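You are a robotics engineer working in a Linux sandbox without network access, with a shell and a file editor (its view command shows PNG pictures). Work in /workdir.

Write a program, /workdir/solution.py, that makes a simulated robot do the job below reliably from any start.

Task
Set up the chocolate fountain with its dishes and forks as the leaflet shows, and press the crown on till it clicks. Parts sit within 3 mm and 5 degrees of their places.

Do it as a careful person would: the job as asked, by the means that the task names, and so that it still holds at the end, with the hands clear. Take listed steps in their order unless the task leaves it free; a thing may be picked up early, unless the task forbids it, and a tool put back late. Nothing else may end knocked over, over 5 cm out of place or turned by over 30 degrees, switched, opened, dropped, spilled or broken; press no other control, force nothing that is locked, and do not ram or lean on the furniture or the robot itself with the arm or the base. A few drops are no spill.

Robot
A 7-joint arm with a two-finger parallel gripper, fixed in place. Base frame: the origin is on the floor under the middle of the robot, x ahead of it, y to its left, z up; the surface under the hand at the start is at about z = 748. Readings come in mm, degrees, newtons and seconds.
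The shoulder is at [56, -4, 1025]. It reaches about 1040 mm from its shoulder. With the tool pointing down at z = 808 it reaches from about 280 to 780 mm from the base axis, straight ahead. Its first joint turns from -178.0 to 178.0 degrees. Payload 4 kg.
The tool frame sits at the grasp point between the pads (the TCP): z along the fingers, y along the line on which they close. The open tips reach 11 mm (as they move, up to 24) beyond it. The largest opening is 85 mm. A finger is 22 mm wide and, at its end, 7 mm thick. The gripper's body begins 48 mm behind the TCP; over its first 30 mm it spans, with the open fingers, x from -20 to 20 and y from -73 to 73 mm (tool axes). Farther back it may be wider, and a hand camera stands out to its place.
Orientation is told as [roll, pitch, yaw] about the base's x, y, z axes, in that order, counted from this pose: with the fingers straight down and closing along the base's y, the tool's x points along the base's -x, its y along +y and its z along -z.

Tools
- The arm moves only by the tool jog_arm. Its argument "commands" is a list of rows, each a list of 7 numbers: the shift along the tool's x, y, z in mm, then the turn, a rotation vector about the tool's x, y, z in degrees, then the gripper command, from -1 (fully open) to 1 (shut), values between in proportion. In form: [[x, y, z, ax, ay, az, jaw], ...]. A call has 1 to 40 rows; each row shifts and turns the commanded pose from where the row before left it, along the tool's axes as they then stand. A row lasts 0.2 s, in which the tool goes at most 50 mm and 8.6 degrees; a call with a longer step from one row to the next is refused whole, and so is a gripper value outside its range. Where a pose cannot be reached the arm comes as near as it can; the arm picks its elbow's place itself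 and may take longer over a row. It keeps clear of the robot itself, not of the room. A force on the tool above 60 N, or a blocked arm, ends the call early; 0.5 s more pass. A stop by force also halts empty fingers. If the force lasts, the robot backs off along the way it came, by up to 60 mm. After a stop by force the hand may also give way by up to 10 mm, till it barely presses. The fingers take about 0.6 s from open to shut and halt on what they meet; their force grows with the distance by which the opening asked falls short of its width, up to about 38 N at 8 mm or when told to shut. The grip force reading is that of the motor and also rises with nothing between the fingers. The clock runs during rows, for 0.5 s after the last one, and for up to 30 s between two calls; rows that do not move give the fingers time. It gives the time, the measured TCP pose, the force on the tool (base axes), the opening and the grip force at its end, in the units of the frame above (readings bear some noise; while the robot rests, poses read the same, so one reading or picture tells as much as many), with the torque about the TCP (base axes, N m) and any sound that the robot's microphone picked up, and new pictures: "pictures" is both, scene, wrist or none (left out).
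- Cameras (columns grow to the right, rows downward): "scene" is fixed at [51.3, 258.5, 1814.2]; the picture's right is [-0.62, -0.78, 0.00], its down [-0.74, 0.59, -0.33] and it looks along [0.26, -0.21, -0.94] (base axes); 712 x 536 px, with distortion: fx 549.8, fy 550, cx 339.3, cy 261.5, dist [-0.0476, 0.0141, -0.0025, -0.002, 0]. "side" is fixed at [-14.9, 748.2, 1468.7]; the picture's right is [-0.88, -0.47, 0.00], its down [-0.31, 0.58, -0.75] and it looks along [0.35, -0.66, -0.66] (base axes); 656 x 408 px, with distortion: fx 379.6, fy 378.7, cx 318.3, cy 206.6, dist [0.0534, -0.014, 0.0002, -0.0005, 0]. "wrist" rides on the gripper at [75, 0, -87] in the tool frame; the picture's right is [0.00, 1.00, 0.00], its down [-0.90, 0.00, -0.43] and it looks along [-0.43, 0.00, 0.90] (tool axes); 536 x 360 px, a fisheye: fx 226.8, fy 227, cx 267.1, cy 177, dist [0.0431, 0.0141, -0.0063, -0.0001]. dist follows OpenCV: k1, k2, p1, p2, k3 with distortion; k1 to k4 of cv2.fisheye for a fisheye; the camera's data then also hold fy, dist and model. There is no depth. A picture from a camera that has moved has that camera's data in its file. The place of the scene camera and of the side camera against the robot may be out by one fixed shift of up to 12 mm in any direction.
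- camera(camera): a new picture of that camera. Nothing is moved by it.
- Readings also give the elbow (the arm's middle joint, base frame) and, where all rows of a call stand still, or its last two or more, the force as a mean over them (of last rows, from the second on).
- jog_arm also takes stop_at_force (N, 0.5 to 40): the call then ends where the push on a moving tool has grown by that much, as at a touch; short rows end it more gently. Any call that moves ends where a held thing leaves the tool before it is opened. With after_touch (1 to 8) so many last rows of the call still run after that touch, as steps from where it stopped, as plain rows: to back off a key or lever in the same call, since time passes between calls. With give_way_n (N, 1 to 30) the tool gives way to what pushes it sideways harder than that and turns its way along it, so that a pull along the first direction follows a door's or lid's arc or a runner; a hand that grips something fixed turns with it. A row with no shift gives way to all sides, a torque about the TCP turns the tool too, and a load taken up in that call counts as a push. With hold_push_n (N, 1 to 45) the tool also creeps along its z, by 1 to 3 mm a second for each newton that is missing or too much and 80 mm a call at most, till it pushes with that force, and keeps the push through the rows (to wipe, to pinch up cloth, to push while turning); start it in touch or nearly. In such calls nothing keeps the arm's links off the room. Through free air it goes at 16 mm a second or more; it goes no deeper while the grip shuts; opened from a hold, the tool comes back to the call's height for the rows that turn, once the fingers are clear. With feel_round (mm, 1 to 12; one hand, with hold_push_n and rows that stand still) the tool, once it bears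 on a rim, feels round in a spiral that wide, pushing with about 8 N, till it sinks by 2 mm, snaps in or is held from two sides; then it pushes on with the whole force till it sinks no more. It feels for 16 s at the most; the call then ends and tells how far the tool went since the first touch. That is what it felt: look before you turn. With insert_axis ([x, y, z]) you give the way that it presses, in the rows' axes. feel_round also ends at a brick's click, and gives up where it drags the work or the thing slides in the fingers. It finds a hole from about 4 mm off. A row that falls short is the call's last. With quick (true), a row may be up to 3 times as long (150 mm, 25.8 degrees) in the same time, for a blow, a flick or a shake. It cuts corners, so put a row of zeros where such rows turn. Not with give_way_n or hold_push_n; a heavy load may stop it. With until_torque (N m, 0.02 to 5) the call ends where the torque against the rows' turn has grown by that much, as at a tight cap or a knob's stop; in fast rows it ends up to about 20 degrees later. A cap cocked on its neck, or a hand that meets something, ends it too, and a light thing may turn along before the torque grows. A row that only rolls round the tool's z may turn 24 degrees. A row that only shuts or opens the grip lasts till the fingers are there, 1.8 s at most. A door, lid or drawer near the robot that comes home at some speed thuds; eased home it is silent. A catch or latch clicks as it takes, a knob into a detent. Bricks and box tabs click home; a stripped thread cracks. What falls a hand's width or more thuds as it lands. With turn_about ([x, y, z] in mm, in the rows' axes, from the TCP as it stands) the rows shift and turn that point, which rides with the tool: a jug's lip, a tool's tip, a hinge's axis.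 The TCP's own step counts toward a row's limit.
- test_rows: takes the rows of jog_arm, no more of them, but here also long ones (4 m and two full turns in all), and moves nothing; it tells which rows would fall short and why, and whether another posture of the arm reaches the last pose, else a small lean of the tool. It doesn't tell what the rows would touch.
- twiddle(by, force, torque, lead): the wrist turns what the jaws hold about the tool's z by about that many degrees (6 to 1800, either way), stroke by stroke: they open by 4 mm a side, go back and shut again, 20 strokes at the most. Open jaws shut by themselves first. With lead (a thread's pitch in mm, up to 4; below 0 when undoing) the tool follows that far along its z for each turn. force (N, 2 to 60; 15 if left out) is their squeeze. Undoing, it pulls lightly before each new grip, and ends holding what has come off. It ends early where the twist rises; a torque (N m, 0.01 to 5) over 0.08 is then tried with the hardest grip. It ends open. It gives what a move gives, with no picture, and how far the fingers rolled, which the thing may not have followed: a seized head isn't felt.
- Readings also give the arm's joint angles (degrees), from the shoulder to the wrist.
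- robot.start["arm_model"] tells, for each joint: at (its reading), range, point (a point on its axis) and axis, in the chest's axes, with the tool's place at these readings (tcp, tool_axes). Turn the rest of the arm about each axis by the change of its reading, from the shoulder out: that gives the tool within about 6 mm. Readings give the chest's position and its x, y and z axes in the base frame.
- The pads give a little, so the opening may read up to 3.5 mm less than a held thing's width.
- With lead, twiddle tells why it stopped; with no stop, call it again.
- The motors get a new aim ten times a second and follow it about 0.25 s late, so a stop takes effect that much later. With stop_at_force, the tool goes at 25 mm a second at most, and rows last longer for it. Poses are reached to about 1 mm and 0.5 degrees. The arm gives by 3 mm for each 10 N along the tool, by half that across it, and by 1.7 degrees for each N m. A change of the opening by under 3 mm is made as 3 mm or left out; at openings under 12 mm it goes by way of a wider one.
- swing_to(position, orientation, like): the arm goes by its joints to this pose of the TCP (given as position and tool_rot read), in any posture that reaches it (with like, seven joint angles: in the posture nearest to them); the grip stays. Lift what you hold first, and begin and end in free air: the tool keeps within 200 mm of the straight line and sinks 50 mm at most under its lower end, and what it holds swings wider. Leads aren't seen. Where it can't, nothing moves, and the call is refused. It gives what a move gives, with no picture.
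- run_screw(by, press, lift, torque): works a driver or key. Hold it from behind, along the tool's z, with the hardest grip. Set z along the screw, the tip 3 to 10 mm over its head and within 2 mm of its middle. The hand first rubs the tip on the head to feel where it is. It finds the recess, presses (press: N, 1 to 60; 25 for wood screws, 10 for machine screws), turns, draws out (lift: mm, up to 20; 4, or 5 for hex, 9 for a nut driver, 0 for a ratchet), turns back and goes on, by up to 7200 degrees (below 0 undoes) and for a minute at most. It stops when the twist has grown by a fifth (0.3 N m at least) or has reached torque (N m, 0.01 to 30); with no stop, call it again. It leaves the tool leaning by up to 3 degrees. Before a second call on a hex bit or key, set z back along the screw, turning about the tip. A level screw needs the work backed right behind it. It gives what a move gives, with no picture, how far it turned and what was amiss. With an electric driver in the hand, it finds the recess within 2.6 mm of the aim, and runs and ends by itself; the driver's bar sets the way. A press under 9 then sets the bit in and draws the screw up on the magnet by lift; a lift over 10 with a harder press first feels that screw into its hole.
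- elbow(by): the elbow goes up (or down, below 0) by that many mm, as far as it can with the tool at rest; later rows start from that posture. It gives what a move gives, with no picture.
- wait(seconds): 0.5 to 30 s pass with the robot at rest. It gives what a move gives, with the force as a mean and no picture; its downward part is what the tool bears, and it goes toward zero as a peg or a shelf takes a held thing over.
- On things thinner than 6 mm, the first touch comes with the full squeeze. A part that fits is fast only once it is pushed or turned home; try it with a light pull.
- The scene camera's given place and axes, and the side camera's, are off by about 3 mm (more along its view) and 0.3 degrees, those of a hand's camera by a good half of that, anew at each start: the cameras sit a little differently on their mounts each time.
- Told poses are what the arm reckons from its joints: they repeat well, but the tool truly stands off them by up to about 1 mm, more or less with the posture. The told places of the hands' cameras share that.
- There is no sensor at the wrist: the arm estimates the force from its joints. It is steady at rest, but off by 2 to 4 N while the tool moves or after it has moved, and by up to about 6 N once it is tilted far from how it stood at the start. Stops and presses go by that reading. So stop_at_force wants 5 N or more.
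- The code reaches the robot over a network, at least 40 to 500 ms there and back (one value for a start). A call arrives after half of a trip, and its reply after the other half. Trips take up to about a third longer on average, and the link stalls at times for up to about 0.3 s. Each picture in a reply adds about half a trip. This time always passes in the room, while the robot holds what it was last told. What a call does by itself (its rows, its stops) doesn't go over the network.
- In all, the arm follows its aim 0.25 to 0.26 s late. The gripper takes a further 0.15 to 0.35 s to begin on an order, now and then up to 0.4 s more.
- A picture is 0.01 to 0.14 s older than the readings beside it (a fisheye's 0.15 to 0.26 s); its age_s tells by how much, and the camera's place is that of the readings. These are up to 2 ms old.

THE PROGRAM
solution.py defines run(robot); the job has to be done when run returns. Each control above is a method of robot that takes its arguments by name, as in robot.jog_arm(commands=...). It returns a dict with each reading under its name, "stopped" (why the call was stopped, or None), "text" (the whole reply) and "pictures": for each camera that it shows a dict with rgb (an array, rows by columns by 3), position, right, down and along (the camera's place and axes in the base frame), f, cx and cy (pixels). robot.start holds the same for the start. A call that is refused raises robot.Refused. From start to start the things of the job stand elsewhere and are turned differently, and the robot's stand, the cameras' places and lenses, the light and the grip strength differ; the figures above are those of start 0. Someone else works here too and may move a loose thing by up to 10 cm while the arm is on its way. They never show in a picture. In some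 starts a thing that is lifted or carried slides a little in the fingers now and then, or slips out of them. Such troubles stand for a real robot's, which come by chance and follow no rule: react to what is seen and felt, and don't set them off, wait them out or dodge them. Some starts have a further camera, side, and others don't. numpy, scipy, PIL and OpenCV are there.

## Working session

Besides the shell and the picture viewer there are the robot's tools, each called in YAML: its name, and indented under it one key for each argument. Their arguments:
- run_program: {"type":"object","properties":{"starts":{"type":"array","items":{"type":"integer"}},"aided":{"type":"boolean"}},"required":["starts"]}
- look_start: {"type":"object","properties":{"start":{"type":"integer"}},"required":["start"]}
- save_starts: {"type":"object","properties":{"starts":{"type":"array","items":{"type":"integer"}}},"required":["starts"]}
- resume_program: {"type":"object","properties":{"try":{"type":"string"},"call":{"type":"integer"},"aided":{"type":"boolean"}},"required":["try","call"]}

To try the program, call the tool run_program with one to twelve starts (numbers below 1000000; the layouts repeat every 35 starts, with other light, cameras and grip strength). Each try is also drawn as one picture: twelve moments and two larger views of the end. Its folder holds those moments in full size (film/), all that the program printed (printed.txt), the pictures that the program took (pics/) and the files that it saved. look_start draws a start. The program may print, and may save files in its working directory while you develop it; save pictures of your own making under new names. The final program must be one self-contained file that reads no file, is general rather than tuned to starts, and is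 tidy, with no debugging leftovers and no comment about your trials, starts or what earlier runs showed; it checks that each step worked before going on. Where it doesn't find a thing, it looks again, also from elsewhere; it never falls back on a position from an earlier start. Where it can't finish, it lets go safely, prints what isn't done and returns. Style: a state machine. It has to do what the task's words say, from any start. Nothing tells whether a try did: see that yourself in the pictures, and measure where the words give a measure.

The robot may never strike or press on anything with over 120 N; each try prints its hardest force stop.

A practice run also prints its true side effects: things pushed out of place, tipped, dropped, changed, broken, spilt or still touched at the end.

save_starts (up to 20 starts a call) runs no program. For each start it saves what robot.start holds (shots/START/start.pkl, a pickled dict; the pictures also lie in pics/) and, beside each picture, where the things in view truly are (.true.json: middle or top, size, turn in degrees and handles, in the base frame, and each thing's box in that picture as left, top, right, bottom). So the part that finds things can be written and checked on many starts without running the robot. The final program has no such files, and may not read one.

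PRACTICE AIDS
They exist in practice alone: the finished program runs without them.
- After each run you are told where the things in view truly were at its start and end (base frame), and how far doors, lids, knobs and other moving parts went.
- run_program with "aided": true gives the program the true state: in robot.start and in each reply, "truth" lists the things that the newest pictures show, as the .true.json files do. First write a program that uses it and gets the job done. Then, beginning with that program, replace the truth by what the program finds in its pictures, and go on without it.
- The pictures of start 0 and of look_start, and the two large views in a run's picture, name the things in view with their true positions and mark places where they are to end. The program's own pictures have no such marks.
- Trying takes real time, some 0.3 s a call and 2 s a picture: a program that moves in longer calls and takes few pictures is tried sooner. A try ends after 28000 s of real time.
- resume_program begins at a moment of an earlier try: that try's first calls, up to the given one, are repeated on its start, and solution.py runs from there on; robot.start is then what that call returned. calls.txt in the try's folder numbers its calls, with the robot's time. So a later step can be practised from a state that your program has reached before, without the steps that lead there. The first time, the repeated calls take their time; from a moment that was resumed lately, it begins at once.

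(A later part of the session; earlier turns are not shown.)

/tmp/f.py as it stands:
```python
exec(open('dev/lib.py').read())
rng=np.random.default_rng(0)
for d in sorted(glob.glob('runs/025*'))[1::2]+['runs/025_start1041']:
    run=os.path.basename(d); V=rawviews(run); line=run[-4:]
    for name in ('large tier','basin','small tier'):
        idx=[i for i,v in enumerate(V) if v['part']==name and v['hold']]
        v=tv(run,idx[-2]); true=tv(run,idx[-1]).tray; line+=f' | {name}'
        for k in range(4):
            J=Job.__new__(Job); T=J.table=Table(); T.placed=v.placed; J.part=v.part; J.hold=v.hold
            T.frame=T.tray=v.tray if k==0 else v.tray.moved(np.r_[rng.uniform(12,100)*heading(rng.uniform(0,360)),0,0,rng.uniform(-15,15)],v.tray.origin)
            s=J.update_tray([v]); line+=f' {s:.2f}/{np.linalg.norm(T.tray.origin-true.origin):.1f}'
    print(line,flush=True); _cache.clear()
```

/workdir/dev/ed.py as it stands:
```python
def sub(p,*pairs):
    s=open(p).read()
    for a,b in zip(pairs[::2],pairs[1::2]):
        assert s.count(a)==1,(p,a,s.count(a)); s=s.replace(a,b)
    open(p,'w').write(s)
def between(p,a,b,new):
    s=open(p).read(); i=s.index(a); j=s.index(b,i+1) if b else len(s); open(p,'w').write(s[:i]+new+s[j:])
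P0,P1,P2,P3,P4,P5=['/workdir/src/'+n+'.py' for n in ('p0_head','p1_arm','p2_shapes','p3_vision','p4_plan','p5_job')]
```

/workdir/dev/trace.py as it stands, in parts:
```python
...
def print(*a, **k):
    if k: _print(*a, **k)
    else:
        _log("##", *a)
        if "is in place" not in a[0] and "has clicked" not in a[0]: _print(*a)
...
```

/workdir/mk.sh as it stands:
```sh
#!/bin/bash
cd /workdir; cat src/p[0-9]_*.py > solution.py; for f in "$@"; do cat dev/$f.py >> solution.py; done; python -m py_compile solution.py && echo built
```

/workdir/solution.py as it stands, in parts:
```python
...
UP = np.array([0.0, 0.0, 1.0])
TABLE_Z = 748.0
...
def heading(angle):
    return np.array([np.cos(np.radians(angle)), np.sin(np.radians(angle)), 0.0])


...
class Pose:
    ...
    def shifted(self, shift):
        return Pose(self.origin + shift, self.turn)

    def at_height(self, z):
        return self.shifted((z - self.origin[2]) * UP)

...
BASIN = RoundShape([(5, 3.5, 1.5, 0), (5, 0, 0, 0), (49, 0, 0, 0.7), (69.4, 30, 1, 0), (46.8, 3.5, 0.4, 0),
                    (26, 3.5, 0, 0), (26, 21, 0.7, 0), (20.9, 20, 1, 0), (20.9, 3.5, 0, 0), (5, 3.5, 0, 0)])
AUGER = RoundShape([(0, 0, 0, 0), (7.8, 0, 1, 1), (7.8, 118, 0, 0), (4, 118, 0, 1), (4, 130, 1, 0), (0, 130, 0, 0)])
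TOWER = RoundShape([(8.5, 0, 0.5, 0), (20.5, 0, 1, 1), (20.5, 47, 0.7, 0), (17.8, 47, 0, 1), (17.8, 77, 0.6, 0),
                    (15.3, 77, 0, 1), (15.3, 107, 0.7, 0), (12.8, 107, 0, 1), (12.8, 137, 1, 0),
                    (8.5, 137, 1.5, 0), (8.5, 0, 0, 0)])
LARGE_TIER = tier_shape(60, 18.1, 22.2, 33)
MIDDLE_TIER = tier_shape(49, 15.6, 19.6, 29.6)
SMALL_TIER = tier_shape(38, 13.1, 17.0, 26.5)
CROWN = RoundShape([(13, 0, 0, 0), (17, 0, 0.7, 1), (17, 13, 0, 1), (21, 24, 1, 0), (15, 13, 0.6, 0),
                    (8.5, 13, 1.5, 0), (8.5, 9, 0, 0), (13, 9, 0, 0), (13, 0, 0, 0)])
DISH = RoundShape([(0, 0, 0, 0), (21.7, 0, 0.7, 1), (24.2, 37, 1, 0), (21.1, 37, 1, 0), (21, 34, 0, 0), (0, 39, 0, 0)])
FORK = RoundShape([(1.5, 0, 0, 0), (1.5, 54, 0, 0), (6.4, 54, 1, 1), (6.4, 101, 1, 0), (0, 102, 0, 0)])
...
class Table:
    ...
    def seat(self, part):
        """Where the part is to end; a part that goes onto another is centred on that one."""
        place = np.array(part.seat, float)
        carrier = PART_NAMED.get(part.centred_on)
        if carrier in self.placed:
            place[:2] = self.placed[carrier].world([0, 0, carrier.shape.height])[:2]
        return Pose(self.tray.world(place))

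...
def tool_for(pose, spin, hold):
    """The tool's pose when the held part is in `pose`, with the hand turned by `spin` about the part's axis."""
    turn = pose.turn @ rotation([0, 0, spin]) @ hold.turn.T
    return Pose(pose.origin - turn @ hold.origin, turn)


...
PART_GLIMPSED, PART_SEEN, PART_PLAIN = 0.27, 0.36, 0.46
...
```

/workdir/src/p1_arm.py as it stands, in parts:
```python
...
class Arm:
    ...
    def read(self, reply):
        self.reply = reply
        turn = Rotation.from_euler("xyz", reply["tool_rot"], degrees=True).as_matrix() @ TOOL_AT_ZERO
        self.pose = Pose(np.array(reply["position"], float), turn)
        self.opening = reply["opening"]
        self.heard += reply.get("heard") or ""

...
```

```bash
cd /workdir && cat src/p5_job.py
```

```text
# ---------------------------------------------------------------- the job

class State(Enum):
    FIND_TRAY = auto()
    SURVEY = auto()
    NEXT_PART = auto()
    FIND_PART = auto()
    TAKE = auto()
    CARRY = auto()
    SET_DOWN = auto()
    INSERT = auto()
    CHECK = auto()
    PRESS_CROWN = auto()
    FINAL_CHECK = auto()
    LEAVE_PART = auto()
    FINISH = auto()
    DONE = auto()


PART_GLIMPSED, PART_SEEN, PART_PLAIN = 0.27, 0.36, 0.46
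TRAY_SEEN, TRAY_PLAIN = 0.31, 0.45
MOST_ATTEMPTS = 8
CROWN_PART = PART_NAMED["crown"]
SURVEY_ORDER = (BASIN, LARGE_TIER, MIDDLE_TIER, SMALL_TIER, TOWER, DISH, FORK, CROWN, AUGER)


class Job:
    """Each state is a method of the same name that does its step, checks it, and names the next state."""

    def __init__(self, robot):
        self.robot = robot
        self.arm = Arm(robot)
        self.table = Table()
        self.planner = Planner(self.arm.model, self.table)
        self.mount = np.zeros(6)
        self.attempts = dict.fromkeys(PARTS, 0)
        self.left_out = set()
        self.clicked = False
        self.part = self.plan = self.hold = self.imprint = self.spin = None
        self.failed_plans = []
        self.part_views = []
        self.felt_home = set()

    def run(self):
        state = State.FIND_TRAY
        while state is not State.DONE:
            try:
                state = getattr(self, state.name.lower())()
            except self.robot.Refused as refusal:
                print(f"A call was refused during {state.name}: {refusal}")
                self.arm.aim = self.arm.pose
                state = State.DONE if state is State.FINISH else State.FINISH

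    # moving and looking

    def holding(self):
        return self.hold is not None and abs(self.arm.opening - self.part.grip_width) < 6

    def travel(self, goal):
        """Takes the hand, and what it holds, over everything to the goal."""
        arm, points, lowest = self.arm, hand_points(self.arm.opening), TABLE_Z + 60
        empty = self.hold is None
        if not empty:
            points = np.vstack([points, self.hold.world(self.part.shape.hull)])
        elif flat_distance(arm.pose.origin, goal.origin) > 200:
            lowest = TABLE_Z + 165
        step = 40 if empty else 25
        for _ in range(3):
            over, down = self.planner.route(arm.aim, goal, points, lowest, empty)
            if arm.follow(over, step):
                arm.lift_elbow()
                if not down or arm.follow(down, 22):
                    return True
                if arm.is_blocked():
                    arm.follow([pose for pose in down[::-1] if pose.origin[2] > arm.aim.origin[2]] + over[-1:], 15)
                    return False
            if not empty and not self.holding():
                return False
            if arm.is_blocked():
                lowest += 80
            else:
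                arm.back_off(over + down)
                self.unwind()
        return False

    def rise(self, height):
        arm = self.arm
        arm.follow([self.planner.raised(arm.aim, level) for level in np.linspace(arm.aim.origin[2], height, 5)])

    def unwind(self):
        """Puts the arm back in its usual posture, high over the table."""
        arm = self.arm
        height = TABLE_Z + 300 + (0 if self.hold is None else self.part.shape.height)
        self.rise(height)
        bearing, radius = arm.model.bearing(arm.aim.origin), np.clip(arm.model.radius(arm.aim.origin), 380, 600)
        arm.swing(Pose(arm.model.column + radius * heading(bearing) + height * UP, hand_axes(bearing, 15)))

    def look(self):
        picture = self.robot.camera(camera="wrist")["pictures"]["wrist"]
        return View(picture, self.arm.pose, self.arm.opening, self.mount)

    def views_of(self, target, distance, directions):
        """Pictures of the target, one for each (side, twist, lean) from which it can be looked at."""
        if self.arm.opening < 80:
            self.arm.grip(85)
        views = []
        for direction in directions:
            pose = self.planner.viewpoint(target, distance, *direction)
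            if pose is not None and self.travel(pose):
                views.append(self.look())
        return views

    def part_pictures(self, part, pose):
        """Two close pictures, from other sides where earlier ones have not shown the part."""
        shape, twist = part.shape, (0, 50, -50)[self.table.doubts(part, pose) % 3]
        return self.views_of(pose.world(shape.middle), 150 + shape.height / 2 + shape.radius / 2,
                             [(20, twist, 12), (-20, twist, 12)])

    def update_tray(self, views):
        """Measures the tray anew, wherever it has been moved to; tells from 0 to 1 how plainly it shows."""
        def measured(guess):
            clear = [view.behind(held + table.assembled(guess)) for view in views]
            fitted = fit(TRAY, guess, clear, level(1.5, 0.7, 0.3))
            return agreement(TRAY, fitted, clear), fitted

        table = self.table
        held = [] if self.hold is None else [(self.part.shape, views[0].tool.carrying(self.hold))]
        score, pose = measured(table.tray)
        if score < TRAY_PLAIN:
            places, yaw = tiles(table.tray.at_height(TABLE_Z).origin, 115), azimuth(table.tray.turn[:, 0])
            moved = measured(search_tray([view.behind(held) for view in views], places, yaw + np.arange(-32, 33, 4))[1])
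            if moved[0] > score + 0.04:
                score, pose = moved
        if score > TRAY_SEEN:
            table.tray = pose
        return score

    def survey_views(self):
        return [view for y in (450, 300, 150, 0, -150, -300, -450)
                for view in self.views_of(self.table.tray.world([-70, y, 20]), 330, [(0, 0, 12)])]

    def table_tiles(self):
        frame, model = self.table.frame, self.arm.model
        return [place for place in tiles(frame.at_height(TABLE_Z).origin, 700)
                if -280 < frame.local(place)[0] < 220 and abs(frame.local(place)[1]) < 535 and model.radius(place) < 930]

    def search(self, part, views, places, kinds=(standing, fallen, propped)):
        """The score and pose of the part round the places; it is sought in one kind of stance after the other."""
        results = []
        for stances in kinds if views else ():
            guesses = scan_parts([part], views, places, stances(part))[part]
            results.append(pick_out(part, guesses, views, self.table.credit))
            if results[-1][0] > PART_PLAIN:
                break
        return best_of(results)

    def notice_moves(self, views):
        """Notes anew the things that could be in the way of gripping the part; tells whether one has moved."""
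        table, moved = self.table, False
        centre = table.loose[self.part].origin
        others = [(part, pose) for part, pose in table.loose.items()
                  if part is not self.part and not part.stand and flat_distance(pose.origin, centre) < 220]
        for part, pose in others:
            if likeness(part, pose, views) > PART_SEEN:
                continue
            places = [place for place in tiles(pose.at_height(TABLE_Z).origin, 105) if flat_distance(place, centre) < 130]
            score, seen = self.search(part, views, places, [standing])
            if score > PART_PLAIN and flat_distance(seen.origin, pose.origin) > 15:
                table.note(part, seen)
                moved = True
        return moved

    def let_go(self):
        """Opens the fingers and takes them up past the part."""
        arm, part = self.arm, self.part
        arm.grip(self.planner.release_opening(part))
        top = max(part.entry - part.seat[2], 0) + part.shape.height - part.grip_band[0] + 20
        self.hold = None
        arm.move(arm.aim.shifted(way_up(arm.aim) * top), step=15)

    def lost(self):
        print(f"The {self.part.name} has left the fingers.")
        self.table.loose[self.part] = self.arm.pose.carrying(self.hold)
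        self.hold = None
        self.arm.move(self.arm.aim.shifted(40 * UP))
        return State.FIND_PART

    def look_while_holding(self):
        """Measures how the part sits in the fingers; gives the picture."""
        view = self.look()
        _, self.hold = measure_held(self.part, self.imprint, self.hold, view)
        return view

    # the states

    def find_tray(self):
        arm, model = self.arm, self.arm.model
        start = model.bearing(arm.pose.origin)
        for bearing in (30, 70, -10, start, -50, 110, 45, 0):
            arm.swing(Pose(model.column + 420 * heading(bearing) + (TABLE_Z + 380) * UP, hand_axes(bearing, 20)))
            view = self.look()
            score, tray = search_tray([view], drum_spots(view), np.arange(0, 360, 4))
            if score < TRAY_SEEN:
                continue
            self.table.frame = self.table.tray = tray
            for _ in range(3):
                views = self.views_of(self.table.tray.world([-20, 0, 60]), 220, [(0, -60, 5), (0, 0, 35), (0, 60, 5)])
                trays = [self.table.tray for view in views if self.update_tray([view]) > TRAY_SEEN + 0.06]
                if len(trays) == 3 and all(flat_distance(tray.origin, trays[0].origin) < 12 for tray in trays):
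                    self.table.tray, self.mount = calibrate(views, trays)
                    return State.SURVEY
        print("The fountain's base is not to be seen.")
        return State.FINISH

    def survey(self):
        views, places = self.survey_views(), self.table_tiles()
        if not views:
            print("The table cannot be looked over.")
            return State.FINISH
        self.update_tray(clearest(views, self.table.tray.origin, 2))
        for shape in SURVEY_ORDER:
            parts = [part for part in PARTS if part.shape is shape]
            guesses = scan_parts(parts, views, places, standing(parts[0]))
            for part in parts:
                score, pose = pick_out(part, guesses[part], views, self.table.credit)
                if score < PART_SEEN:
                    lying = self.search(part, views, places, [fallen])
                    score, pose = lying if lying[0] > PART_SEEN else (score, pose)
                if score > PART_GLIMPSED:
                    self.table.note(part, pose)
        return State.NEXT_PART

    def next_part(self):
        if CROWN_PART in self.table.placed and not self.clicked and CROWN_PART not in self.left_out:
            return State.PRESS_CROWN
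        waiting = [part for part in PARTS if part not in self.table.placed and part not in self.left_out]
        if not waiting:
            return State.FINAL_CHECK
        self.part, self.failed_plans = waiting[0], []
        if abs(self.arm.reply["joint angles"][4]) > 120:
            self.unwind()
        return State.FIND_PART

    def find_part(self):
        """A faint close look is believed only where a wider search has led back to the same place."""
        part, table = self.part, self.table
        self.attempts[part] += 1
        if self.attempts[part] > MOST_ATTEMPTS:
            return State.LEAVE_PART
        guess, found = table.loose.get(part), (0, None)
        if guess is not None:
            views = self.part_pictures(part, guess)
            score, pose = measure(part, guess, views) if len(views) > 1 else (0, None)
            if pose and table.possible(part, pose) and score > PART_SEEN * max(table.trust(part, pose), 0.7):
                table.note(part, pose)
                self.part_views = views
                self.notice_moves(views)
                return State.TAKE
            below = guess.world(part.shape.middle) * [1, 1, 0] + TABLE_Z * UP
            views = self.views_of(below + 20 * UP, 280, [(-15, 0, 15), (0, 0, 0), (15, 0, 15)])
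            table.misses.append((part, table.loose.pop(part)))
            found = self.search(part, views, tiles(below, 150))
        if found[0] <= (PART_SEEN if table.doubts(part) < 2 else PART_PLAIN):
            found = best_of([found, self.search(part, self.survey_views(), self.table_tiles())])
        if found[0] > PART_GLIMPSED:
            table.loose[part] = found[1]
        return State.FIND_PART

    def take(self):
        arm, part, table = self.arm, self.part, self.table
        plan = self.plan = self.planner.taking(part, self.failed_plans)
        if plan is None:
            print(f"The {part.name} cannot be gripped where it lies.")
            table.misses.append((part, table.loose[part]))
            return State.FIND_PART
        pose, hold = table.loose[part], part.hold(plan.lean)
        tool = tool_for(pose, plan.spin, hold)
        up = way_up(tool)
        rise = ((pose.world(part.shape.hull) - tool.world([0, 0, fingertip_reach(plan.opening)])) @ up).max() + 16
        arm.grip(plan.opening)
        if not self.travel(tool.shifted(up * rise)):
            self.failed_plans.append(plan)
            return State.FIND_PART
        view = self.look()
        self.part_views.append(view)
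        _, seen = measure(part, pose, self.part_views)
        if agreement(part.outline(seen), seen, [view]) < PART_GLIMPSED * table.trust(part, pose):
            table.misses.append((part, pose))
            return State.FIND_PART
        if self.notice_moves([view]) or angle_between(seen.axis, pose.axis) > 8:
            table.note(part, seen)
            return State.TAKE if len(self.part_views) < 5 else State.FIND_PART
        seen = grounded(part, Pose(seen.origin, rotation(np.degrees(np.cross(pose.axis, seen.axis))) @ pose.turn))
        tool = tool_for(seen, plan.spin, hold)
        arm.settle(tool.shifted(up * rise))
        table.handled.add(part)
        arm.feel_to(tool)
        if np.linalg.norm(arm.pose.origin - tool.origin) < 4:
            at_grip = arm.pose
            arm.grip(0)
            self.hold = at_grip.relative(seen.carrying(Pose(np.zeros(3), rotation([0, 0, plan.spin]))))
            self.hold.origin[1] = 0
            if self.holding():
                view = self.look()
                if pose.tilt > 1:
                    _, self.hold = fit_held(part, part.outline(pose), self.hold, view, 1, 0.7, 2)
                self.imprint = Imprint(part.outline(pose), view.tool.carrying(self.hold), view)
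                del table.loose[part]
                arm.move(arm.aim.shifted(up * (65 if part.shape is FORK else 30)), step=10)
                return State.CARRY if self.holding() else self.lost()
            self.hold = None
            arm.grip(plan.opening)
        print(f"The fingers missed the {part.name}.")
        self.failed_plans.append(plan)
        arm.move(tool.shifted(up * (rise + 20)), step=15)
        return State.FIND_PART

    def carry(self):
        part, table, rest = self.part, self.table, self.plan.rest
        for _ in range(4):
            cost, self.spin = self.planner.placing(part, self.hold, rest)
            if cost == np.inf:
                break
            target = table.seat(part).at_height(TABLE_Z + max(part.entry + 14, 65)) if rest is None else rest.shifted(50 * UP)
            goal = tool_for(target, self.spin, self.hold)
            arrived = self.travel(goal)
            if not self.holding():
                return self.lost()
            view = self.look_while_holding()
            if rest is not None:
                return State.SET_DOWN
            if arrived and self.update_tray([view]) > TRAY_SEEN:
                if flat_distance(tool_for(table.seat(part), self.spin, self.hold).origin, goal.origin) < 15:
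                    return State.INSERT
            else:
                self.arm.move(self.arm.aim.shifted(80 * UP), step=25)
                self.update_tray([self.look()])
        return self.put_aside()

    def put_aside(self):
        """Chooses where to set down a part that cannot go on as it is held."""
        for lying in (True,) if self.part.stand else (False, True):
            cost, self.spin, self.plan.rest = self.planner.best_rest(self.part, self.hold, lying)
            if cost < np.inf:
                return State.SET_DOWN
        return State.LEAVE_PART

    def set_down(self):
        arm, table, rest = self.arm, self.table, self.plan.rest
        if self.travel(tool_for(rest.shifted(25 * UP), self.spin, self.hold)):
            arm.feel_to(tool_for(rest.shifted(-20 * UP), self.spin, self.hold), 6)
        if not self.holding():
            return self.lost()
        if np.linalg.norm(arm.pose.origin - tool_for(rest, self.spin, self.hold).origin) > 22:
            middle = rest.world(self.part.shape.middle)
            del table.spots[min(table.spots, key=lambda owner: flat_distance(table.spots[owner], middle))]
            return self.put_aside()
        table.loose[self.part] = rest
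        self.let_go()
        return State.FIND_PART

    def insert(self):
        arm, part, table = self.arm, self.part, self.table

        def tool_at(height, offset=np.zeros(3)):
            return tool_for(table.seat(part).at_height(TABLE_Z + height), self.spin, self.hold).shifted(offset)

        def foot_height():
            return arm.pose.carrying(self.hold).origin[2] - TABLE_Z

        arm.heard = ""
        arm.feel_to(tool_at(part.entry + 7))
        if self.holding():
            self.update_tray([self.look_while_holding()])
        centre, height, trials = np.zeros(3), part.entry + 5, iter(FEEL_PATTERN)
        offset, deepest = centre, np.inf
        while self.holding() and offset is not None:
            arm.settle(tool_at(height, offset))
            arm.feel_to(tool_at(part.seat[2] - 12, offset))
            reached = foot_height()
            if reached < part.seat[2] + part.seat_tolerance:
                break
            if reached < deepest - 3:
                centre, deepest, trials = offset, reached, iter(FEEL_PATTERN)
            height = reached + 3
            arm.move(tool_at(height, offset))
            offset = next((centre + trial for trial in trials), None)
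        if not self.holding():
            return self.lost()
        if offset is not None:
            self.felt_home.add(part)
        else:
            arm.settle(tool_at(height, centre))
            arm.feel_to(tool_at(part.seat[2] - 12, centre), 6)
        self.table.loose[part] = arm.pose.carrying(self.hold)
        self.let_go()
        return State.CHECK

    def seated(self, part, views):
        """The part's pose if the views show it on its seat, else None."""
        def on_seat(pose):
            error = pose.world(part.shape.middle) - seat.world(part.shape.middle)
            return np.linalg.norm(error[:2]) < 3 and abs(error[2]) < 3.5 and pose.tilt < 5

        seat = self.table.seat(part)
        snug = fit(part.shape, seat, views, level(0.8, 0.6))
        snug_score = likeness(part, snug, views)
        free_score, free = measure(part, seat, views)
        rather_elsewhere = free_score > snug_score + 0.1 and not on_seat(free)
        least = PART_SEEN * (0.5 if part in self.felt_home else 0.7)
        return snug if snug_score > least and on_seat(snug) and not rather_elsewhere else None

    def confirm(self, part):
        """Looks closely whether the part is on its seat, and notes what it finds."""
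        table = self.table
        table.placed[part] = table.tray.relative(table.seat(part))
        views = self.part_pictures(part, table.seat(part))
        for more in ([], [(0, 50, 5), (0, -50, 5)]):
            views += self.views_of(table.seat(part).world(part.shape.middle), 200, more)
            if not views:
                continue
            self.update_tray(views)
            pose = self.seated(part, views)
            if pose is not None:
                table.placed[part] = table.tray.relative(pose)
                table.loose.pop(part, None)
                return True
        table.loose.setdefault(part, table.seat(part))
        del table.placed[part]
        self.felt_home.discard(part)
        print(f"The {part.name} is not seated.")
        return False

    def check(self):
        return State.NEXT_PART if self.confirm(self.part) else State.FIND_PART

    def press_crown(self):
        arm, table = self.arm, self.table
        crown = table.tray.carrying(table.placed[CROWN_PART])
        floor = crown.world([0, 0, 13])
        touching = Pose(floor + fingertip_reach(0) * UP, hand_axes(arm.model.bearing(floor), 0))
        arm.grip(0)
        if self.travel(touching.shifted(30 * UP)) and arm.settle(touching.shifted(16 * UP)):
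            arm.feel_to(touching.shifted(-12 * UP), 6)
            for force in (20, 33, 45, 45):
                arm.stay(8, hold_push_n=force)
                self.clicked = "snap" in arm.heard
                if self.clicked:
                    break
            arm.aim = arm.pose
        for _ in range(3):
            arm.move(touching.shifted(45 * UP), step=15)
            if arm.is_at(touching.shifted(45 * UP)):
                break
        self.attempts[CROWN_PART] += not self.clicked
        if self.attempts[CROWN_PART] > MOST_ATTEMPTS:
            self.left_out.add(CROWN_PART)
        print("The crown has clicked." if self.clicked else "The crown has not clicked.")
        return State.NEXT_PART

    def final_check(self):
        table = self.table
        views = [view for x, y in ((-40, 90), (-110, 0), (-40, -90))
                 for view in self.views_of(table.tray.world([x, y, 50]), 240, [(0, 0, 20)])]
        if not views:
            print("The tray cannot be looked over once more.")
            return State.FINISH
        self.update_tray(views)
        doubtful = [part for part in table.placed if not part.in_fountain and self.seated(
            part, clearest(views, table.seat(part).world(part.shape.middle), 2)) is None]
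        return State.FINISH if all([self.confirm(part) for part in doubtful]) else State.NEXT_PART

    def leave_part(self):
        """Gives the part up, with the parts of the fountain that go on top of it."""
        self.put_down_safely()
        self.left_out.add(self.part)
        if self.part.in_fountain:
            self.left_out.update(part for part in PARTS[PARTS.index(self.part):] if part.in_fountain)
        return State.NEXT_PART

    def put_down_safely(self):
        if self.holding():
            self.arm.feel_to(self.arm.aim.at_height(TABLE_Z + 25), 6)
            self.let_go()
        self.hold = None

    def finish(self):
        self.put_down_safely()
        self.rise(TABLE_Z + 300)
        undone = [f"the {part.name} is not in place" for part in PARTS if part not in self.table.placed]
        undone += [] if self.clicked else ["the crown has not clicked"]
        print("Not done: " + "; ".join(undone) + "." if undone else "The fountain is set up.")
        return State.DONE


FEEL_PATTERN = [radius * heading(angle) for radius, angles in ((1.2, (0, 180, 90, 270)), (1.9, (45, 225, 135, 315)),
                                                               (2.8, range(0, 360, 45))) for angle in angles]


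def run(robot):
    Job(robot).run()
```

```bash
cd /workdir && ls runs/027_start1060 | head -20; grep -n -i "fudge" runs/027_start1060/printed.txt | head -30; cat dev/lib.py; cat dev/trace.py
```

```text
calls.txt
film
film.png
pics
printed.txt
solution.py
trace.txt
views.pkl
1:The fingers missed the fudge dish.
import pickle,glob,sys,time,json,os
import numpy as np
np.set_printoptions(precision=2,suppress=True,linewidth=170)
for _f in sorted(glob.glob('/workdir/src/p[0-9]_*.py')): exec(compile(open(_f).read(),_f,'exec'))
def loadviews(f,mount=np.zeros(6)):
    V=pickle.load(open(f,'rb')); out=[]
    for v in V:
        w=View(v['pic'],Pose(v['position'],v['axes']),v['opening'],mount); w.tag=v['tag']; w.truth={t['name']:t for t in v.get('truth') or []}; w.raw=v['pic']['rgb']; out.append(w)
    return out
def logviews(f,mount=np.zeros(6)):
    out=[]
    for d in pickle.load(open(f,'rb')):
        if 'wrist' in (d.get('pictures') or {}):
            R=Rotation.from_euler('xyz',d['tool_rot'],degrees=True).as_matrix()@TOOL_AT_ZERO
            w=View(d['pictures']['wrist'],Pose(np.array(d['position']),R),d['opening'],mount); w.truth={t['name']:t for t in d.get('truth') or []}; w.raw=d['pictures']['wrist']['rgb']; out.append(w)
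    return out
def overlay(v,items=(),sc=2,mask=False,box=None):
    im=cv2.resize(v.raw[:,:,::-1],None,fx=sc,fy=sc,interpolation=cv2.INTER_CUBIC)
    if mask:
        cs,_=cv2.findContours(cv2.resize(v.mask,None,fx=sc,fy=sc,interpolation=cv2.INTER_NEAREST),cv2.RETR_LIST,cv2.CHAIN_APPROX_NONE); cv2.drawContours(im,cs,-1,(255,0,255),1)
    for shape,pose in items:
        _,px,_,_=v.outline(shape,pose)
        for u in px[v.shows(px)]: cv2.circle(im,tuple(((u+.5)*sc-.5).round().astype(int).tolist()),1,(0,255,0),-1)
    if box is not None:
        (x,y),h=box; im=cv2.getRectSubPix(im,(int(2*h*sc),int(2*h*sc)),(float((x+.5)*sc),float((y+.5)*sc)))
    return im
def sheet(ims,cols,out='/workdir/v/m1.jpg',size=None):
    if size: ims=[cv2.resize(i,(size,size),interpolation=cv2.INTER_AREA) for i in ims]
    ims=list(ims)
    while len(ims)%cols: ims.append(ims[0]*0)
    cv2.imwrite(out,np.vstack([np.hstack(ims[i:i+cols]) for i in range(0,len(ims),cols)]),[1,90])
def true_tray(t): 
    R=rotation([0,0,t['yaw']+90]); return Pose(np.array([*t['centre'][:2],748.])+R@[40,0,0],R)
def shape_of(n):
    if 'dish' in n: return DISH
    if 'fork' in n: return FORK
    for k,s in dict(basin=BASIN,auger=AUGER,tower=TOWER,crown=CROWN,large=LARGE_TIER,middle=MIDDLE_TIER,small=SMALL_TIER).items():
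        if k in n: return s
def true_mid(n,p):
    "model point that the truth calls the centre"
    return p.world([0,0,{True:20.3}.get('dish' in n, 51 if 'fork' in n else shape_of(n).height/2)])
def tname(part,T):
    w=part.name.split(); return [n for n in T if all(x in n for x in w)][0]
def traceview(v):
    pic=dict(v['pic']); pic['rgb']=cv2.imdecode(pic['rgb'],1)
    w=View(pic,Pose(v['position'],v['axes']),v['opening'],v['mount']); w.raw=pic['rgb']; w.truth={t['name']:t for t in v.get('truth') or []}
    w.part=PART_NAMED.get(v['part']); w.hold=v['hold'] and Pose(*v['hold']); w.tray=v['tray'] and Pose(*v['tray']); w.tag=v['tag']
    w.loose={PART_NAMED[n]:Pose(*p) for n,p in v['loose'].items()}; w.placed={PART_NAMED[n]:Pose(*p) for n,p in v['placed'].items()}
    return w
_cache={}
def rawviews(run):
    if run not in _cache: _cache[run]=pickle.load(open(glob.glob(f'/workdir/runs/{run}*/views.pkl')[0],'rb'))
    return _cache[run]
def tv(run,i): return traceview(rawviews(run)[i])


# ---- development tracing
import pickle as _pickle, time as _time, functools as _ft
np.set_printoptions(precision=1, suppress=True, linewidth=200)
_out = open("trace.txt", "w"); _views = []; _J = []; _calls = [0]; _truth = {}
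def _log(*a): print(*a, file=_out, flush=True)
def _fmt(p):
    if p is None: return "None"
    t = _J[0].table.tray
    return f"{t.local(p.origin) + [0,0,t.origin[2]-748] if t else p.origin} tilt {p.tilt:.1f}"
def _true(part):
    for n, t in _truth.items():
        if all(w in n for w in part.name.split()): return t
def _err(part, p):
    t = _true(part)
    if t is None or p is None: return ""
    h = 20.3 if part.shape is DISH else 68 if part.shape is TOWER else part.shape.height / 2
    return f" ERR {p.world([0,0,h]) - t['centre']} truetilt {t['tilt']}"
def _wrap(owner, name, after):
    f = getattr(owner, name) if not isinstance(owner, dict) else owner[name]
    @_ft.wraps(f)
    def g(*a, **k):
        r = f(*a, **k); after(r, *a, **k); return r
    if isinstance(owner, dict): owner[name] = g
    else: setattr(owner, name, g)
_init = Job.__init__
def _init2(self, robot):
    _J.append(self); _init(self, robot)
Job.__init__ = _init2
def _look(self):
    d = self.robot.camera(camera="wrist"); _calls[0] += 1; picture = d["pictures"]["wrist"]
    _truth.clear(); _truth.update({t["name"]: t for t in d.get("truth") or []})
    t = self.table
    _views.append(dict(tag=_calls[0], pic={k: (cv2.imencode(".png", v)[1] if k == "rgb" else v) for k, v in picture.items()}, truth=d.get("truth"), position=self.arm.pose.origin, axes=self.arm.pose.turn, opening=self.arm.opening,
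        mount=self.mount, part=self.part and self.part.name, hold=self.hold and (self.hold.origin.copy(), self.hold.turn), tray=t.tray and (t.tray.origin, t.tray.turn),
        loose={p.name: (q.origin, q.turn) for p, q in t.loose.items()}, placed={p.name: (q.origin, q.turn) for p, q in t.placed.items()}))
    _log(f"  view {len(_views)-1} call {_calls[0]}")
    return View(picture, self.arm.pose, self.arm.opening, self.mount)
Job.look = _look
def _jog(r, self, rows, **o):
    _calls[0] += 1; d = self.reply
    extra = {k: v for k, v in d.items() if k not in ("stopped", "text", "time", "position", "tool_rot", "force", "ft_torque", "opening", "gripper_force", "joint angles", "elbow", "chest position", "chest axes", "pictures", "truth", "mean force", "stops so far", "joints allow a turn about the tool's z of") and not k.startswith("stopped in")}
    if d["stopped"] or extra or o: _log(f"  jog {_calls[0]} {o} {_fmt(self.pose)} F {d['force']} w {d['opening']} {(d['stopped'] or '')[:60]} {extra or ''}")
_wrap(Arm, "jog", _jog)
def _swing(r, self, p): _calls[0] += 1; _log(f"  swing {_calls[0]} {r} {self.reply['joint angles']}")
_wrap(Arm, "swing", _swing)
_le = Arm.lift_elbow
def _le2(self):
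    b = self.reply; _le(self)
    if self.reply is not b:
        _calls[0] += 1; _log(f"  elbow {_calls[0]} {b['joint angles']} -> {self.reply['joint angles']} dt {self.reply['time'] - b['time']:.1f} moved {np.array(self.reply['position']) - b['position']}")
Arm.lift_elbow = _le2
_wrap(Job, "seated", lambda r, self, part, v: _log(f"  seated {part.name} {likeness(part, r, v) if r else 0:.2f} {_fmt(r)}{_err(part, r)}"))
def _follow(r, self, poses, *a, **o):
    if not r and not self.reply["stopped"]: _log("  SHORT", _fmt(self.pose), "goal", _fmt(poses[-1]), self.reply["joint angles"], self.reply["text"].split("\n")[-1][:200])
_wrap(Arm, "follow", _follow)
_wrap(Arm, "grip", lambda r, self, w: w == 0 and _log("  grip", self.opening, self.reply["gripper_force"]))
for _s in State:
    if _s is not State.DONE:
        _wrap(Job, _s.name.lower(), lambda r, self, _s=_s: _log(f"{_s.name} {self.part.name if self.part else ''} -> {r.name} t={self.arm.reply['time']:.0f} call {_calls[0]} cpu {_time.process_time():.0f} J3 {self.arm.reply['joint angles'][2]}"))
_depth = [0]
_pick_out = pick_out
def pick_out(part, *a):
    _depth[0] += 1; r = _pick_out(part, *a); _depth[0] -= 1
    (r[0] > 0.4 or not _J[0].part or part is _J[0].part) and _log(f"  search {part.name} {r[0]:.2f} {_fmt(r[1])}{_err(part, r[1])}"); return r
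_wrap(globals(), "measure", lambda r, part, g, v: _depth[0] or _log(f"  measure {r[0]:.2f} {np.array([likeness(part, r[1], [x]) * 100 for x in v]).round()} {_fmt(r[1])}{_err(part, r[1])}"))
_wrap(globals(), "measure_held", lambda r, part, im, h, v: _log(f"  held {r[0]:.2f} foot change {h.local(r[1].origin)} swing {angle_between(h.axis, r[1].axis):.1f}{_err(part, v.tool.carrying(r[1]))}"))
def _tray(r, self, views):
    t = _truth.get("chocolate fountain base"); p = self.table.tray
    held = [] if self.hold is None else [(self.part.shape, views[0].tool.carrying(self.hold))]
    _log(f"  tray {r > TRAY_SEEN} {r:.2f} {p.origin} {azimuth(p.turn[:,0]):.1f}" + (f" ERR {p.world([-40,0,38]) - t['centre']}" if t else ""))
_wrap(Job, "update_tray", _tray)
_wrap(Job, "notice_moves", lambda r, self, v: r and _log("## neighbour moved"))
_wrap(globals(), "calibrate", lambda r, *a: _log("  mount", r[1].round(2).tolist()))
_wrap(Planner, "taking", lambda r, self, part, av: _log("  plan", r, r and hand_angles(tool_for(self.table.loose[part], r.spin, part.hold(r.lean)).turn)))
_print = print
def print(*a, **k):
    if k: _print(*a, **k)
    else:
        _log("##", *a)
        if "is in place" not in a[0] and "has clicked" not in a[0]: _print(*a)
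_run = run
def run(robot):
    try: _run(robot)
    finally: _pickle.dump(_views, open("views.pkl", "wb"))
```

```bash
cd /workdir && grep -n "fudge" runs/027_start1060/trace.txt | head; n=$(grep -n "missed the fudge" runs/027_start1060/trace.txt | cut -d: -f1); sed -n "$((n-22)),$((n+32))p" runs/027_start1060/trace.txt | cut -c1-200
```

```text
26:  search fudge dish 0.40 [-136.5 -265.9   10.7] tilt 0.0 ERR [-3.9  0.5 -1. ] truetilt 0
241:NEXT_PART fudge dish -> FIND_PART t=492 call 249 cpu 94 J3 -2.7
245:FIND_PART fudge dish -> TAKE t=502 call 255 cpu 94 J3 -3.3
252:## The fingers missed the fudge dish.
253:TAKE fudge dish -> FIND_PART t=519 call 264 cpu 95 J3 15.9
260:  search fudge dish 0.57 [ -71.9 -294.8   11.6] tilt 0.0 ERR [-0.6  0.7 -0.1] truetilt 0
261:FIND_PART fudge dish -> FIND_PART t=532 call 275 cpu 97 J3 -2.8
266:FIND_PART fudge dish -> TAKE t=539 call 279 cpu 98 J3 -2.2
274:TAKE fudge dish -> CARRY t=555 call 289 cpu 100 J3 -10.2
278:CARRY fudge dish -> INSERT t=562 call 292 cpu 100 J3 -9.4
  measure 0.47 [50. 45.] [ -0.7   0.7 190.9] tilt 0.0 ERR [-1.2  0.   1.9] truetilt 0
  seated crown 0.47 [ -0.9   0.6 189.7] tilt 0.0 ERR [-1.2 -0.2  0.7] truetilt 0
CHECK crown -> NEXT_PART t=477 call 241 cpu 94 J3 -2.4
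NEXT_PART crown -> PRESS_CROWN t=477 call 241 cpu 94 J3 -2.4
  grip 0.0 31.6
  jog 245 {'stop_at_force': 6} [ -1.    0.6 225.2] tilt 179.9 F [0.6, -0.5, 1.4] w 0.0 stopped in row 6: the force on the tool changed by as much a 
  jog 246 {'hold_push_n': 20} [ -0.8   0.7 224.8] tilt 179.5 F [-0.7, -2.8, 20.1] w 0.0  
  jog 247 {'hold_push_n': 33} [ -0.3   0.6 223.6] tilt 179.1 F [-2.3, -4.8, 32.8] w 0.0  {'heard': 'snap'}
  SHORT [ -1.2   0.7 247.7] tilt 178.9 goal [ -0.9   0.6 272.5] tilt 180.0 [57.2, 39.7, -2.6, 58.2, 1.9, 83.2, -0.8] chest axes: [[1.0, 0.0, 0.0], [0.0, 1.0, 0.0], [0.0, 0.0, 1.0]]
## The crown has clicked.
PRESS_CROWN crown -> NEXT_PART t=492 call 249 cpu 94 J3 -2.7
NEXT_PART fudge dish -> FIND_PART t=492 call 249 cpu 94 J3 -2.7
  view 67 call 253
  view 68 call 255
  measure 0.75 [75. 75.] [-134.9 -267.7   13.4] tilt 0.0 ERR [-1.3  0.3  1.7] truetilt 0
FIND_PART fudge dish -> TAKE t=502 call 255 cpu 94 J3 -3.3
  plan Plan(lean=5, spin=np.float64(-7.5), opening=64, rest=None) [-7.5  5.  -0. ]
  view 69 call 258
  measure 0.75 [74. 76. 75.] [-134.9 -267.7   13.3] tilt 0.0 ERR [-1.4  0.3  1.6] truetilt 0
  search strawberry dish 0.81 [-135.3 -333.8   12.1] tilt 0.0 ERR [-0.9  0.3  0.4] truetilt 0
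  jog 261 {'stop_at_force': 8} [-135.1 -266.5   50.6] tilt 175.1 F [-0.5, -0.3, 0.4] w 64.4  
  grip 0.0 31.8
## The fingers missed the fudge dish.
TAKE fudge dish -> FIND_PART t=519 call 264 cpu 95 J3 15.9
  view 70 call 267
  view 71 call 269
  measure 0.00 [0. 0.] [-134.7 -267.1   12.6] tilt 0.0 ERR [-64.6 -24.1   0.9] truetilt 0
  view 72 call 271
  view 73 call 273
  view 74 call 275
  search fudge dish 0.57 [ -71.9 -294.8   11.6] tilt 0.0 ERR [-0.6  0.7 -0.1] truetilt 0
FIND_PART fudge dish -> FIND_PART t=532 call 275 cpu 97 J3 -2.8
  view 75 call 277
  view 76 call 279
  measure 0.75 [73. 76.] [ -72.2 -295.    13.2] tilt 0.0 ERR [-0.7  0.3  1.5] truetilt 0
  search strawberry dish 0.62 [-135.1 -333.3   11.7] tilt 0.0 ERR [-1.1  0.8  0. ] truetilt 0
FIND_PART fudge dish -> TAKE t=539 call 279 cpu 98 J3 -2.2
  plan Plan(lean=15, spin=np.float64(45.0), opening=64, rest=None) [45. 15. -0.]
  view 77 call 283
  measure 0.74 [75. 73. 74.] [ -72.4 -295.    13.2] tilt 0.0 ERR [-0.8  0.2  1.5] truetilt 0
  search strawberry dish 0.46 [-137.7 -335.5   12.3] tilt 3.3 ERR [-1.2 -1.5  0.5] truetilt 0
  jog 286 {'stop_at_force': 8} [ -75.8 -295.3   52. ] tilt 165.0 F [0.1, 0.0, -0.1] w 64.0  
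  grip 47.6 39.3
  view 78 call 288
TAKE fudge dish -> CARRY t=555 call 289 cpu 100 J3 -10.2
  view 79 call 292
  held 0.77 foot change [ 0.4 -0.   0. ] swing 0.1 ERR [-1.1  0.7  0.5] truetilt 0
  tray True 0.70 [362.2 488.4 748.1] 45.0 ERR [-1.   0.2  0.1]
CARRY fudge dish -> INSERT t=562 call 292 cpu 100 J3 -9.4
  jog 293 {'stop_at_force': 8} [-129.5  -97.2   64.6] tilt 164.9 F [0.7, -0.7, 0.0] w 47.6  
  view 80 call 294
  held 0.84 foot change [-0.2 -0.2 -0. ] swing 0.1 ERR [-1.2 -0.2 -0.1] truetilt 0
  tray True 0.70 [362.6 488.1 747.8] 44.9 ERR [-0.8 -0.2 -0.2]
  jog 299 {'stop_at_force': 8} [-129.3  -95.5   48.6] tilt 164.9 F [-1.8, 0.0, 0.8] w 47.6 stopped in row 6: the force on the tool changed by as much a 
INSERT fudge dish -> CHECK t=576 call 301 cpu 101 J3 -9.3
```

```bash
cd /workdir && cat dev/surv.py && timeout 500 python dev/surv.py runs/020_start237
```

```text
exec(open('dev/lib.py').read())
for d in sys.argv[1:]:
    run=os.path.basename(d); V=rawviews(run); st=int(run.split('start')[1])
    i0=[i for i,v in enumerate(V) if v['part']][0]
    views=[tv(run,i) for i in range(i0-7,i0)]; w=tv(run,i0); truth={}
    for v in views: truth.update(v.truth)
    J=Job.__new__(Job); T=J.table=Table(); T.frame=T.tray=w.tray
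    class A: model=Kinematics(pickle.load(open(f'shots/{st%35}/start.pkl','rb')))
    J.arm=A; J.hold=None; J.survey_views=lambda: views; t0=time.time(); J.survey(); line=f'{run} {time.time()-t0:.0f}s'
    for part in PARTS:
        t=truth[tname(part,truth)]
        if part not in T.loose: line+=f' | {part.name} MISSING tilt {t["tilt"]}'; continue
        p=T.loose[part]; e=np.linalg.norm(true_mid(part.name,p)-t['centre']); s=likeness(part,p,clearest(views,p.world(part.shape.middle),3))
        if e>6 or s<0.38 or part.shape is AUGER: line+=f' | {part.name} {s:.2f} err {e:.0f} tilt {p.tilt:.0f}/{t["tilt"]}'
    print(line,flush=True); _cache.clear()
020_start237 47s | auger 0.61 err 1 tilt 0/0 | fudge dish 0.35 err 1 tilt 0/0
```

```bash
cd /workdir && cat > /tmp/s2.py <<'EOF'
src=open('dev/surv.py').read()
exec(open('dev/lib.py').read())
_po=pick_out
def pick_out(part,*a):
    r=_po(part,*a)
    if r[0]<0.5 or r[1].tilt>45: print('  ',part.name,round(r[0],2),r[1] and round(r[1].tilt))
    return r
exec(src.split('\n',1)[1])
EOF
(timeout 500 python /tmp/s2.py runs/027_start1046 > /tmp/a.txt &  timeout 500 python /tmp/s2.py runs/026_start1046 runs/020_start237 > /tmp/b.txt; wait); cat /tmp/a.txt /tmp/b.txt
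```

```text
   middle tier 0.47 9
   tower 0.37 0
   fudge dish 0.32 0
   fudge dish 0.29 90
   strawberry dish 0.47 0
   purple fork 0.45 0
027_start1046 62s | auger 0.52 err 1 tilt 0/0 | tower 0.37 err 2 tilt 0/0 | fudge dish 0.32 err 6 tilt 0/0
   middle tier 0.48 12
   tower 0.36 0
   tower 0.28 87
   fudge dish 0.31 0
   fudge dish 0.29 89
   strawberry dish 0.46 0
   purple fork 0.39 0
026_start1046 88s | auger 0.52 err 1 tilt 0/0 | tower 0.36 err 3 tilt 0/0 | fudge dish 0.31 err 5 tilt 0/0
   fudge dish 0.36 0
   fudge dish 0.36 96
   purple fork 0.47 0
020_start237 50s | auger 0.61 err 1 tilt 0/0 | fudge dish 0.36 err 7 tilt 96/0
```

```bash
cd /workdir && python - <<'EOF'
exec(open('dev/ed.py').read())
sub(P5,"score, pose = lying if lying[0] > PART_SEEN else (score, pose)","score, pose = lying if lying[0] > max(PART_SEEN, score + 0.06) else (score, pose)")
EOF
mkdir -p bak/027 && cp src/*.py bak/027/ && ./mk.sh && grep -c "" solution.py && grep -n "truth\|trace\|pickle\|open(" solution.py; awk 'length > 125' solution.py | cut -c1-160
```

```text
built
1796
            target = table.seat(part).at_height(TABLE_Z + max(part.entry + 14, 65)) if rest is None else rest.shifted(50 * UP)
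```

```bash
cd /workdir && python - <<'EOF'
exec(open('dev/ed.py').read())
sub(P5,"""            target = table.seat(part).at_height(TABLE_Z + max(part.entry + 14, 65)) if rest is None else rest.shifted(50 * UP)
            goal = tool_for(target, self.spin, self.hold)
""","""            over_seat = table.seat(part).at_height(TABLE_Z + max(part.entry + 14, 65))
            goal = tool_for(over_seat if rest is None else rest.shifted(50 * UP), self.spin, self.hold)
""")
pat='''FEEL_PATTERN = [radius * heading(angle) for radius, angles in ((1.2, (0, 180, 90, 270)), (1.9, (45, 225, 135, 315)),
                                                               (2.8, range(0, 360, 45))) for angle in angles]
'''
sub(P5,pat+"\n\n","")
sub(P5,"SURVEY_ORDER = (BASIN, LARGE_TIER, MIDDLE_TIER, SMALL_TIER, TOWER, DISH, FORK, CROWN, AUGER)\n","SURVEY_ORDER = (BASIN, LARGE_TIER, MIDDLE_TIER, SMALL_TIER, TOWER, DISH, FORK, CROWN, AUGER)\n# Sideways offsets at which a part is tried when it catches on the way onto its seat.\n"+pat)
EOF
./mk.sh && tail -22 solution.py && python -c "import solution; print('ok')"; awk 'length > 125' solution.py | wc -l
```

```text
built
        self.left_out.add(self.part)
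        if self.part.in_fountain:
            self.left_out.update(part for part in PARTS[PARTS.index(self.part):] if part.in_fountain)
        return State.NEXT_PART

    def put_down_safely(self):
        if self.holding():
            self.arm.feel_to(self.arm.aim.at_height(TABLE_Z + 25), 6)
            self.let_go()
        self.hold = None

    def finish(self):
        self.put_down_safely()
        self.rise(TABLE_Z + 300)
        undone = [f"the {part.name} is not in place" for part in PARTS if part not in self.table.placed]
        undone += [] if self.clicked else ["the crown has not clicked"]
        print("Not done: " + "; ".join(undone) + "." if undone else "The fountain is set up.")
        return State.DONE


def run(robot):
    Job(robot).run()
ok
0
```

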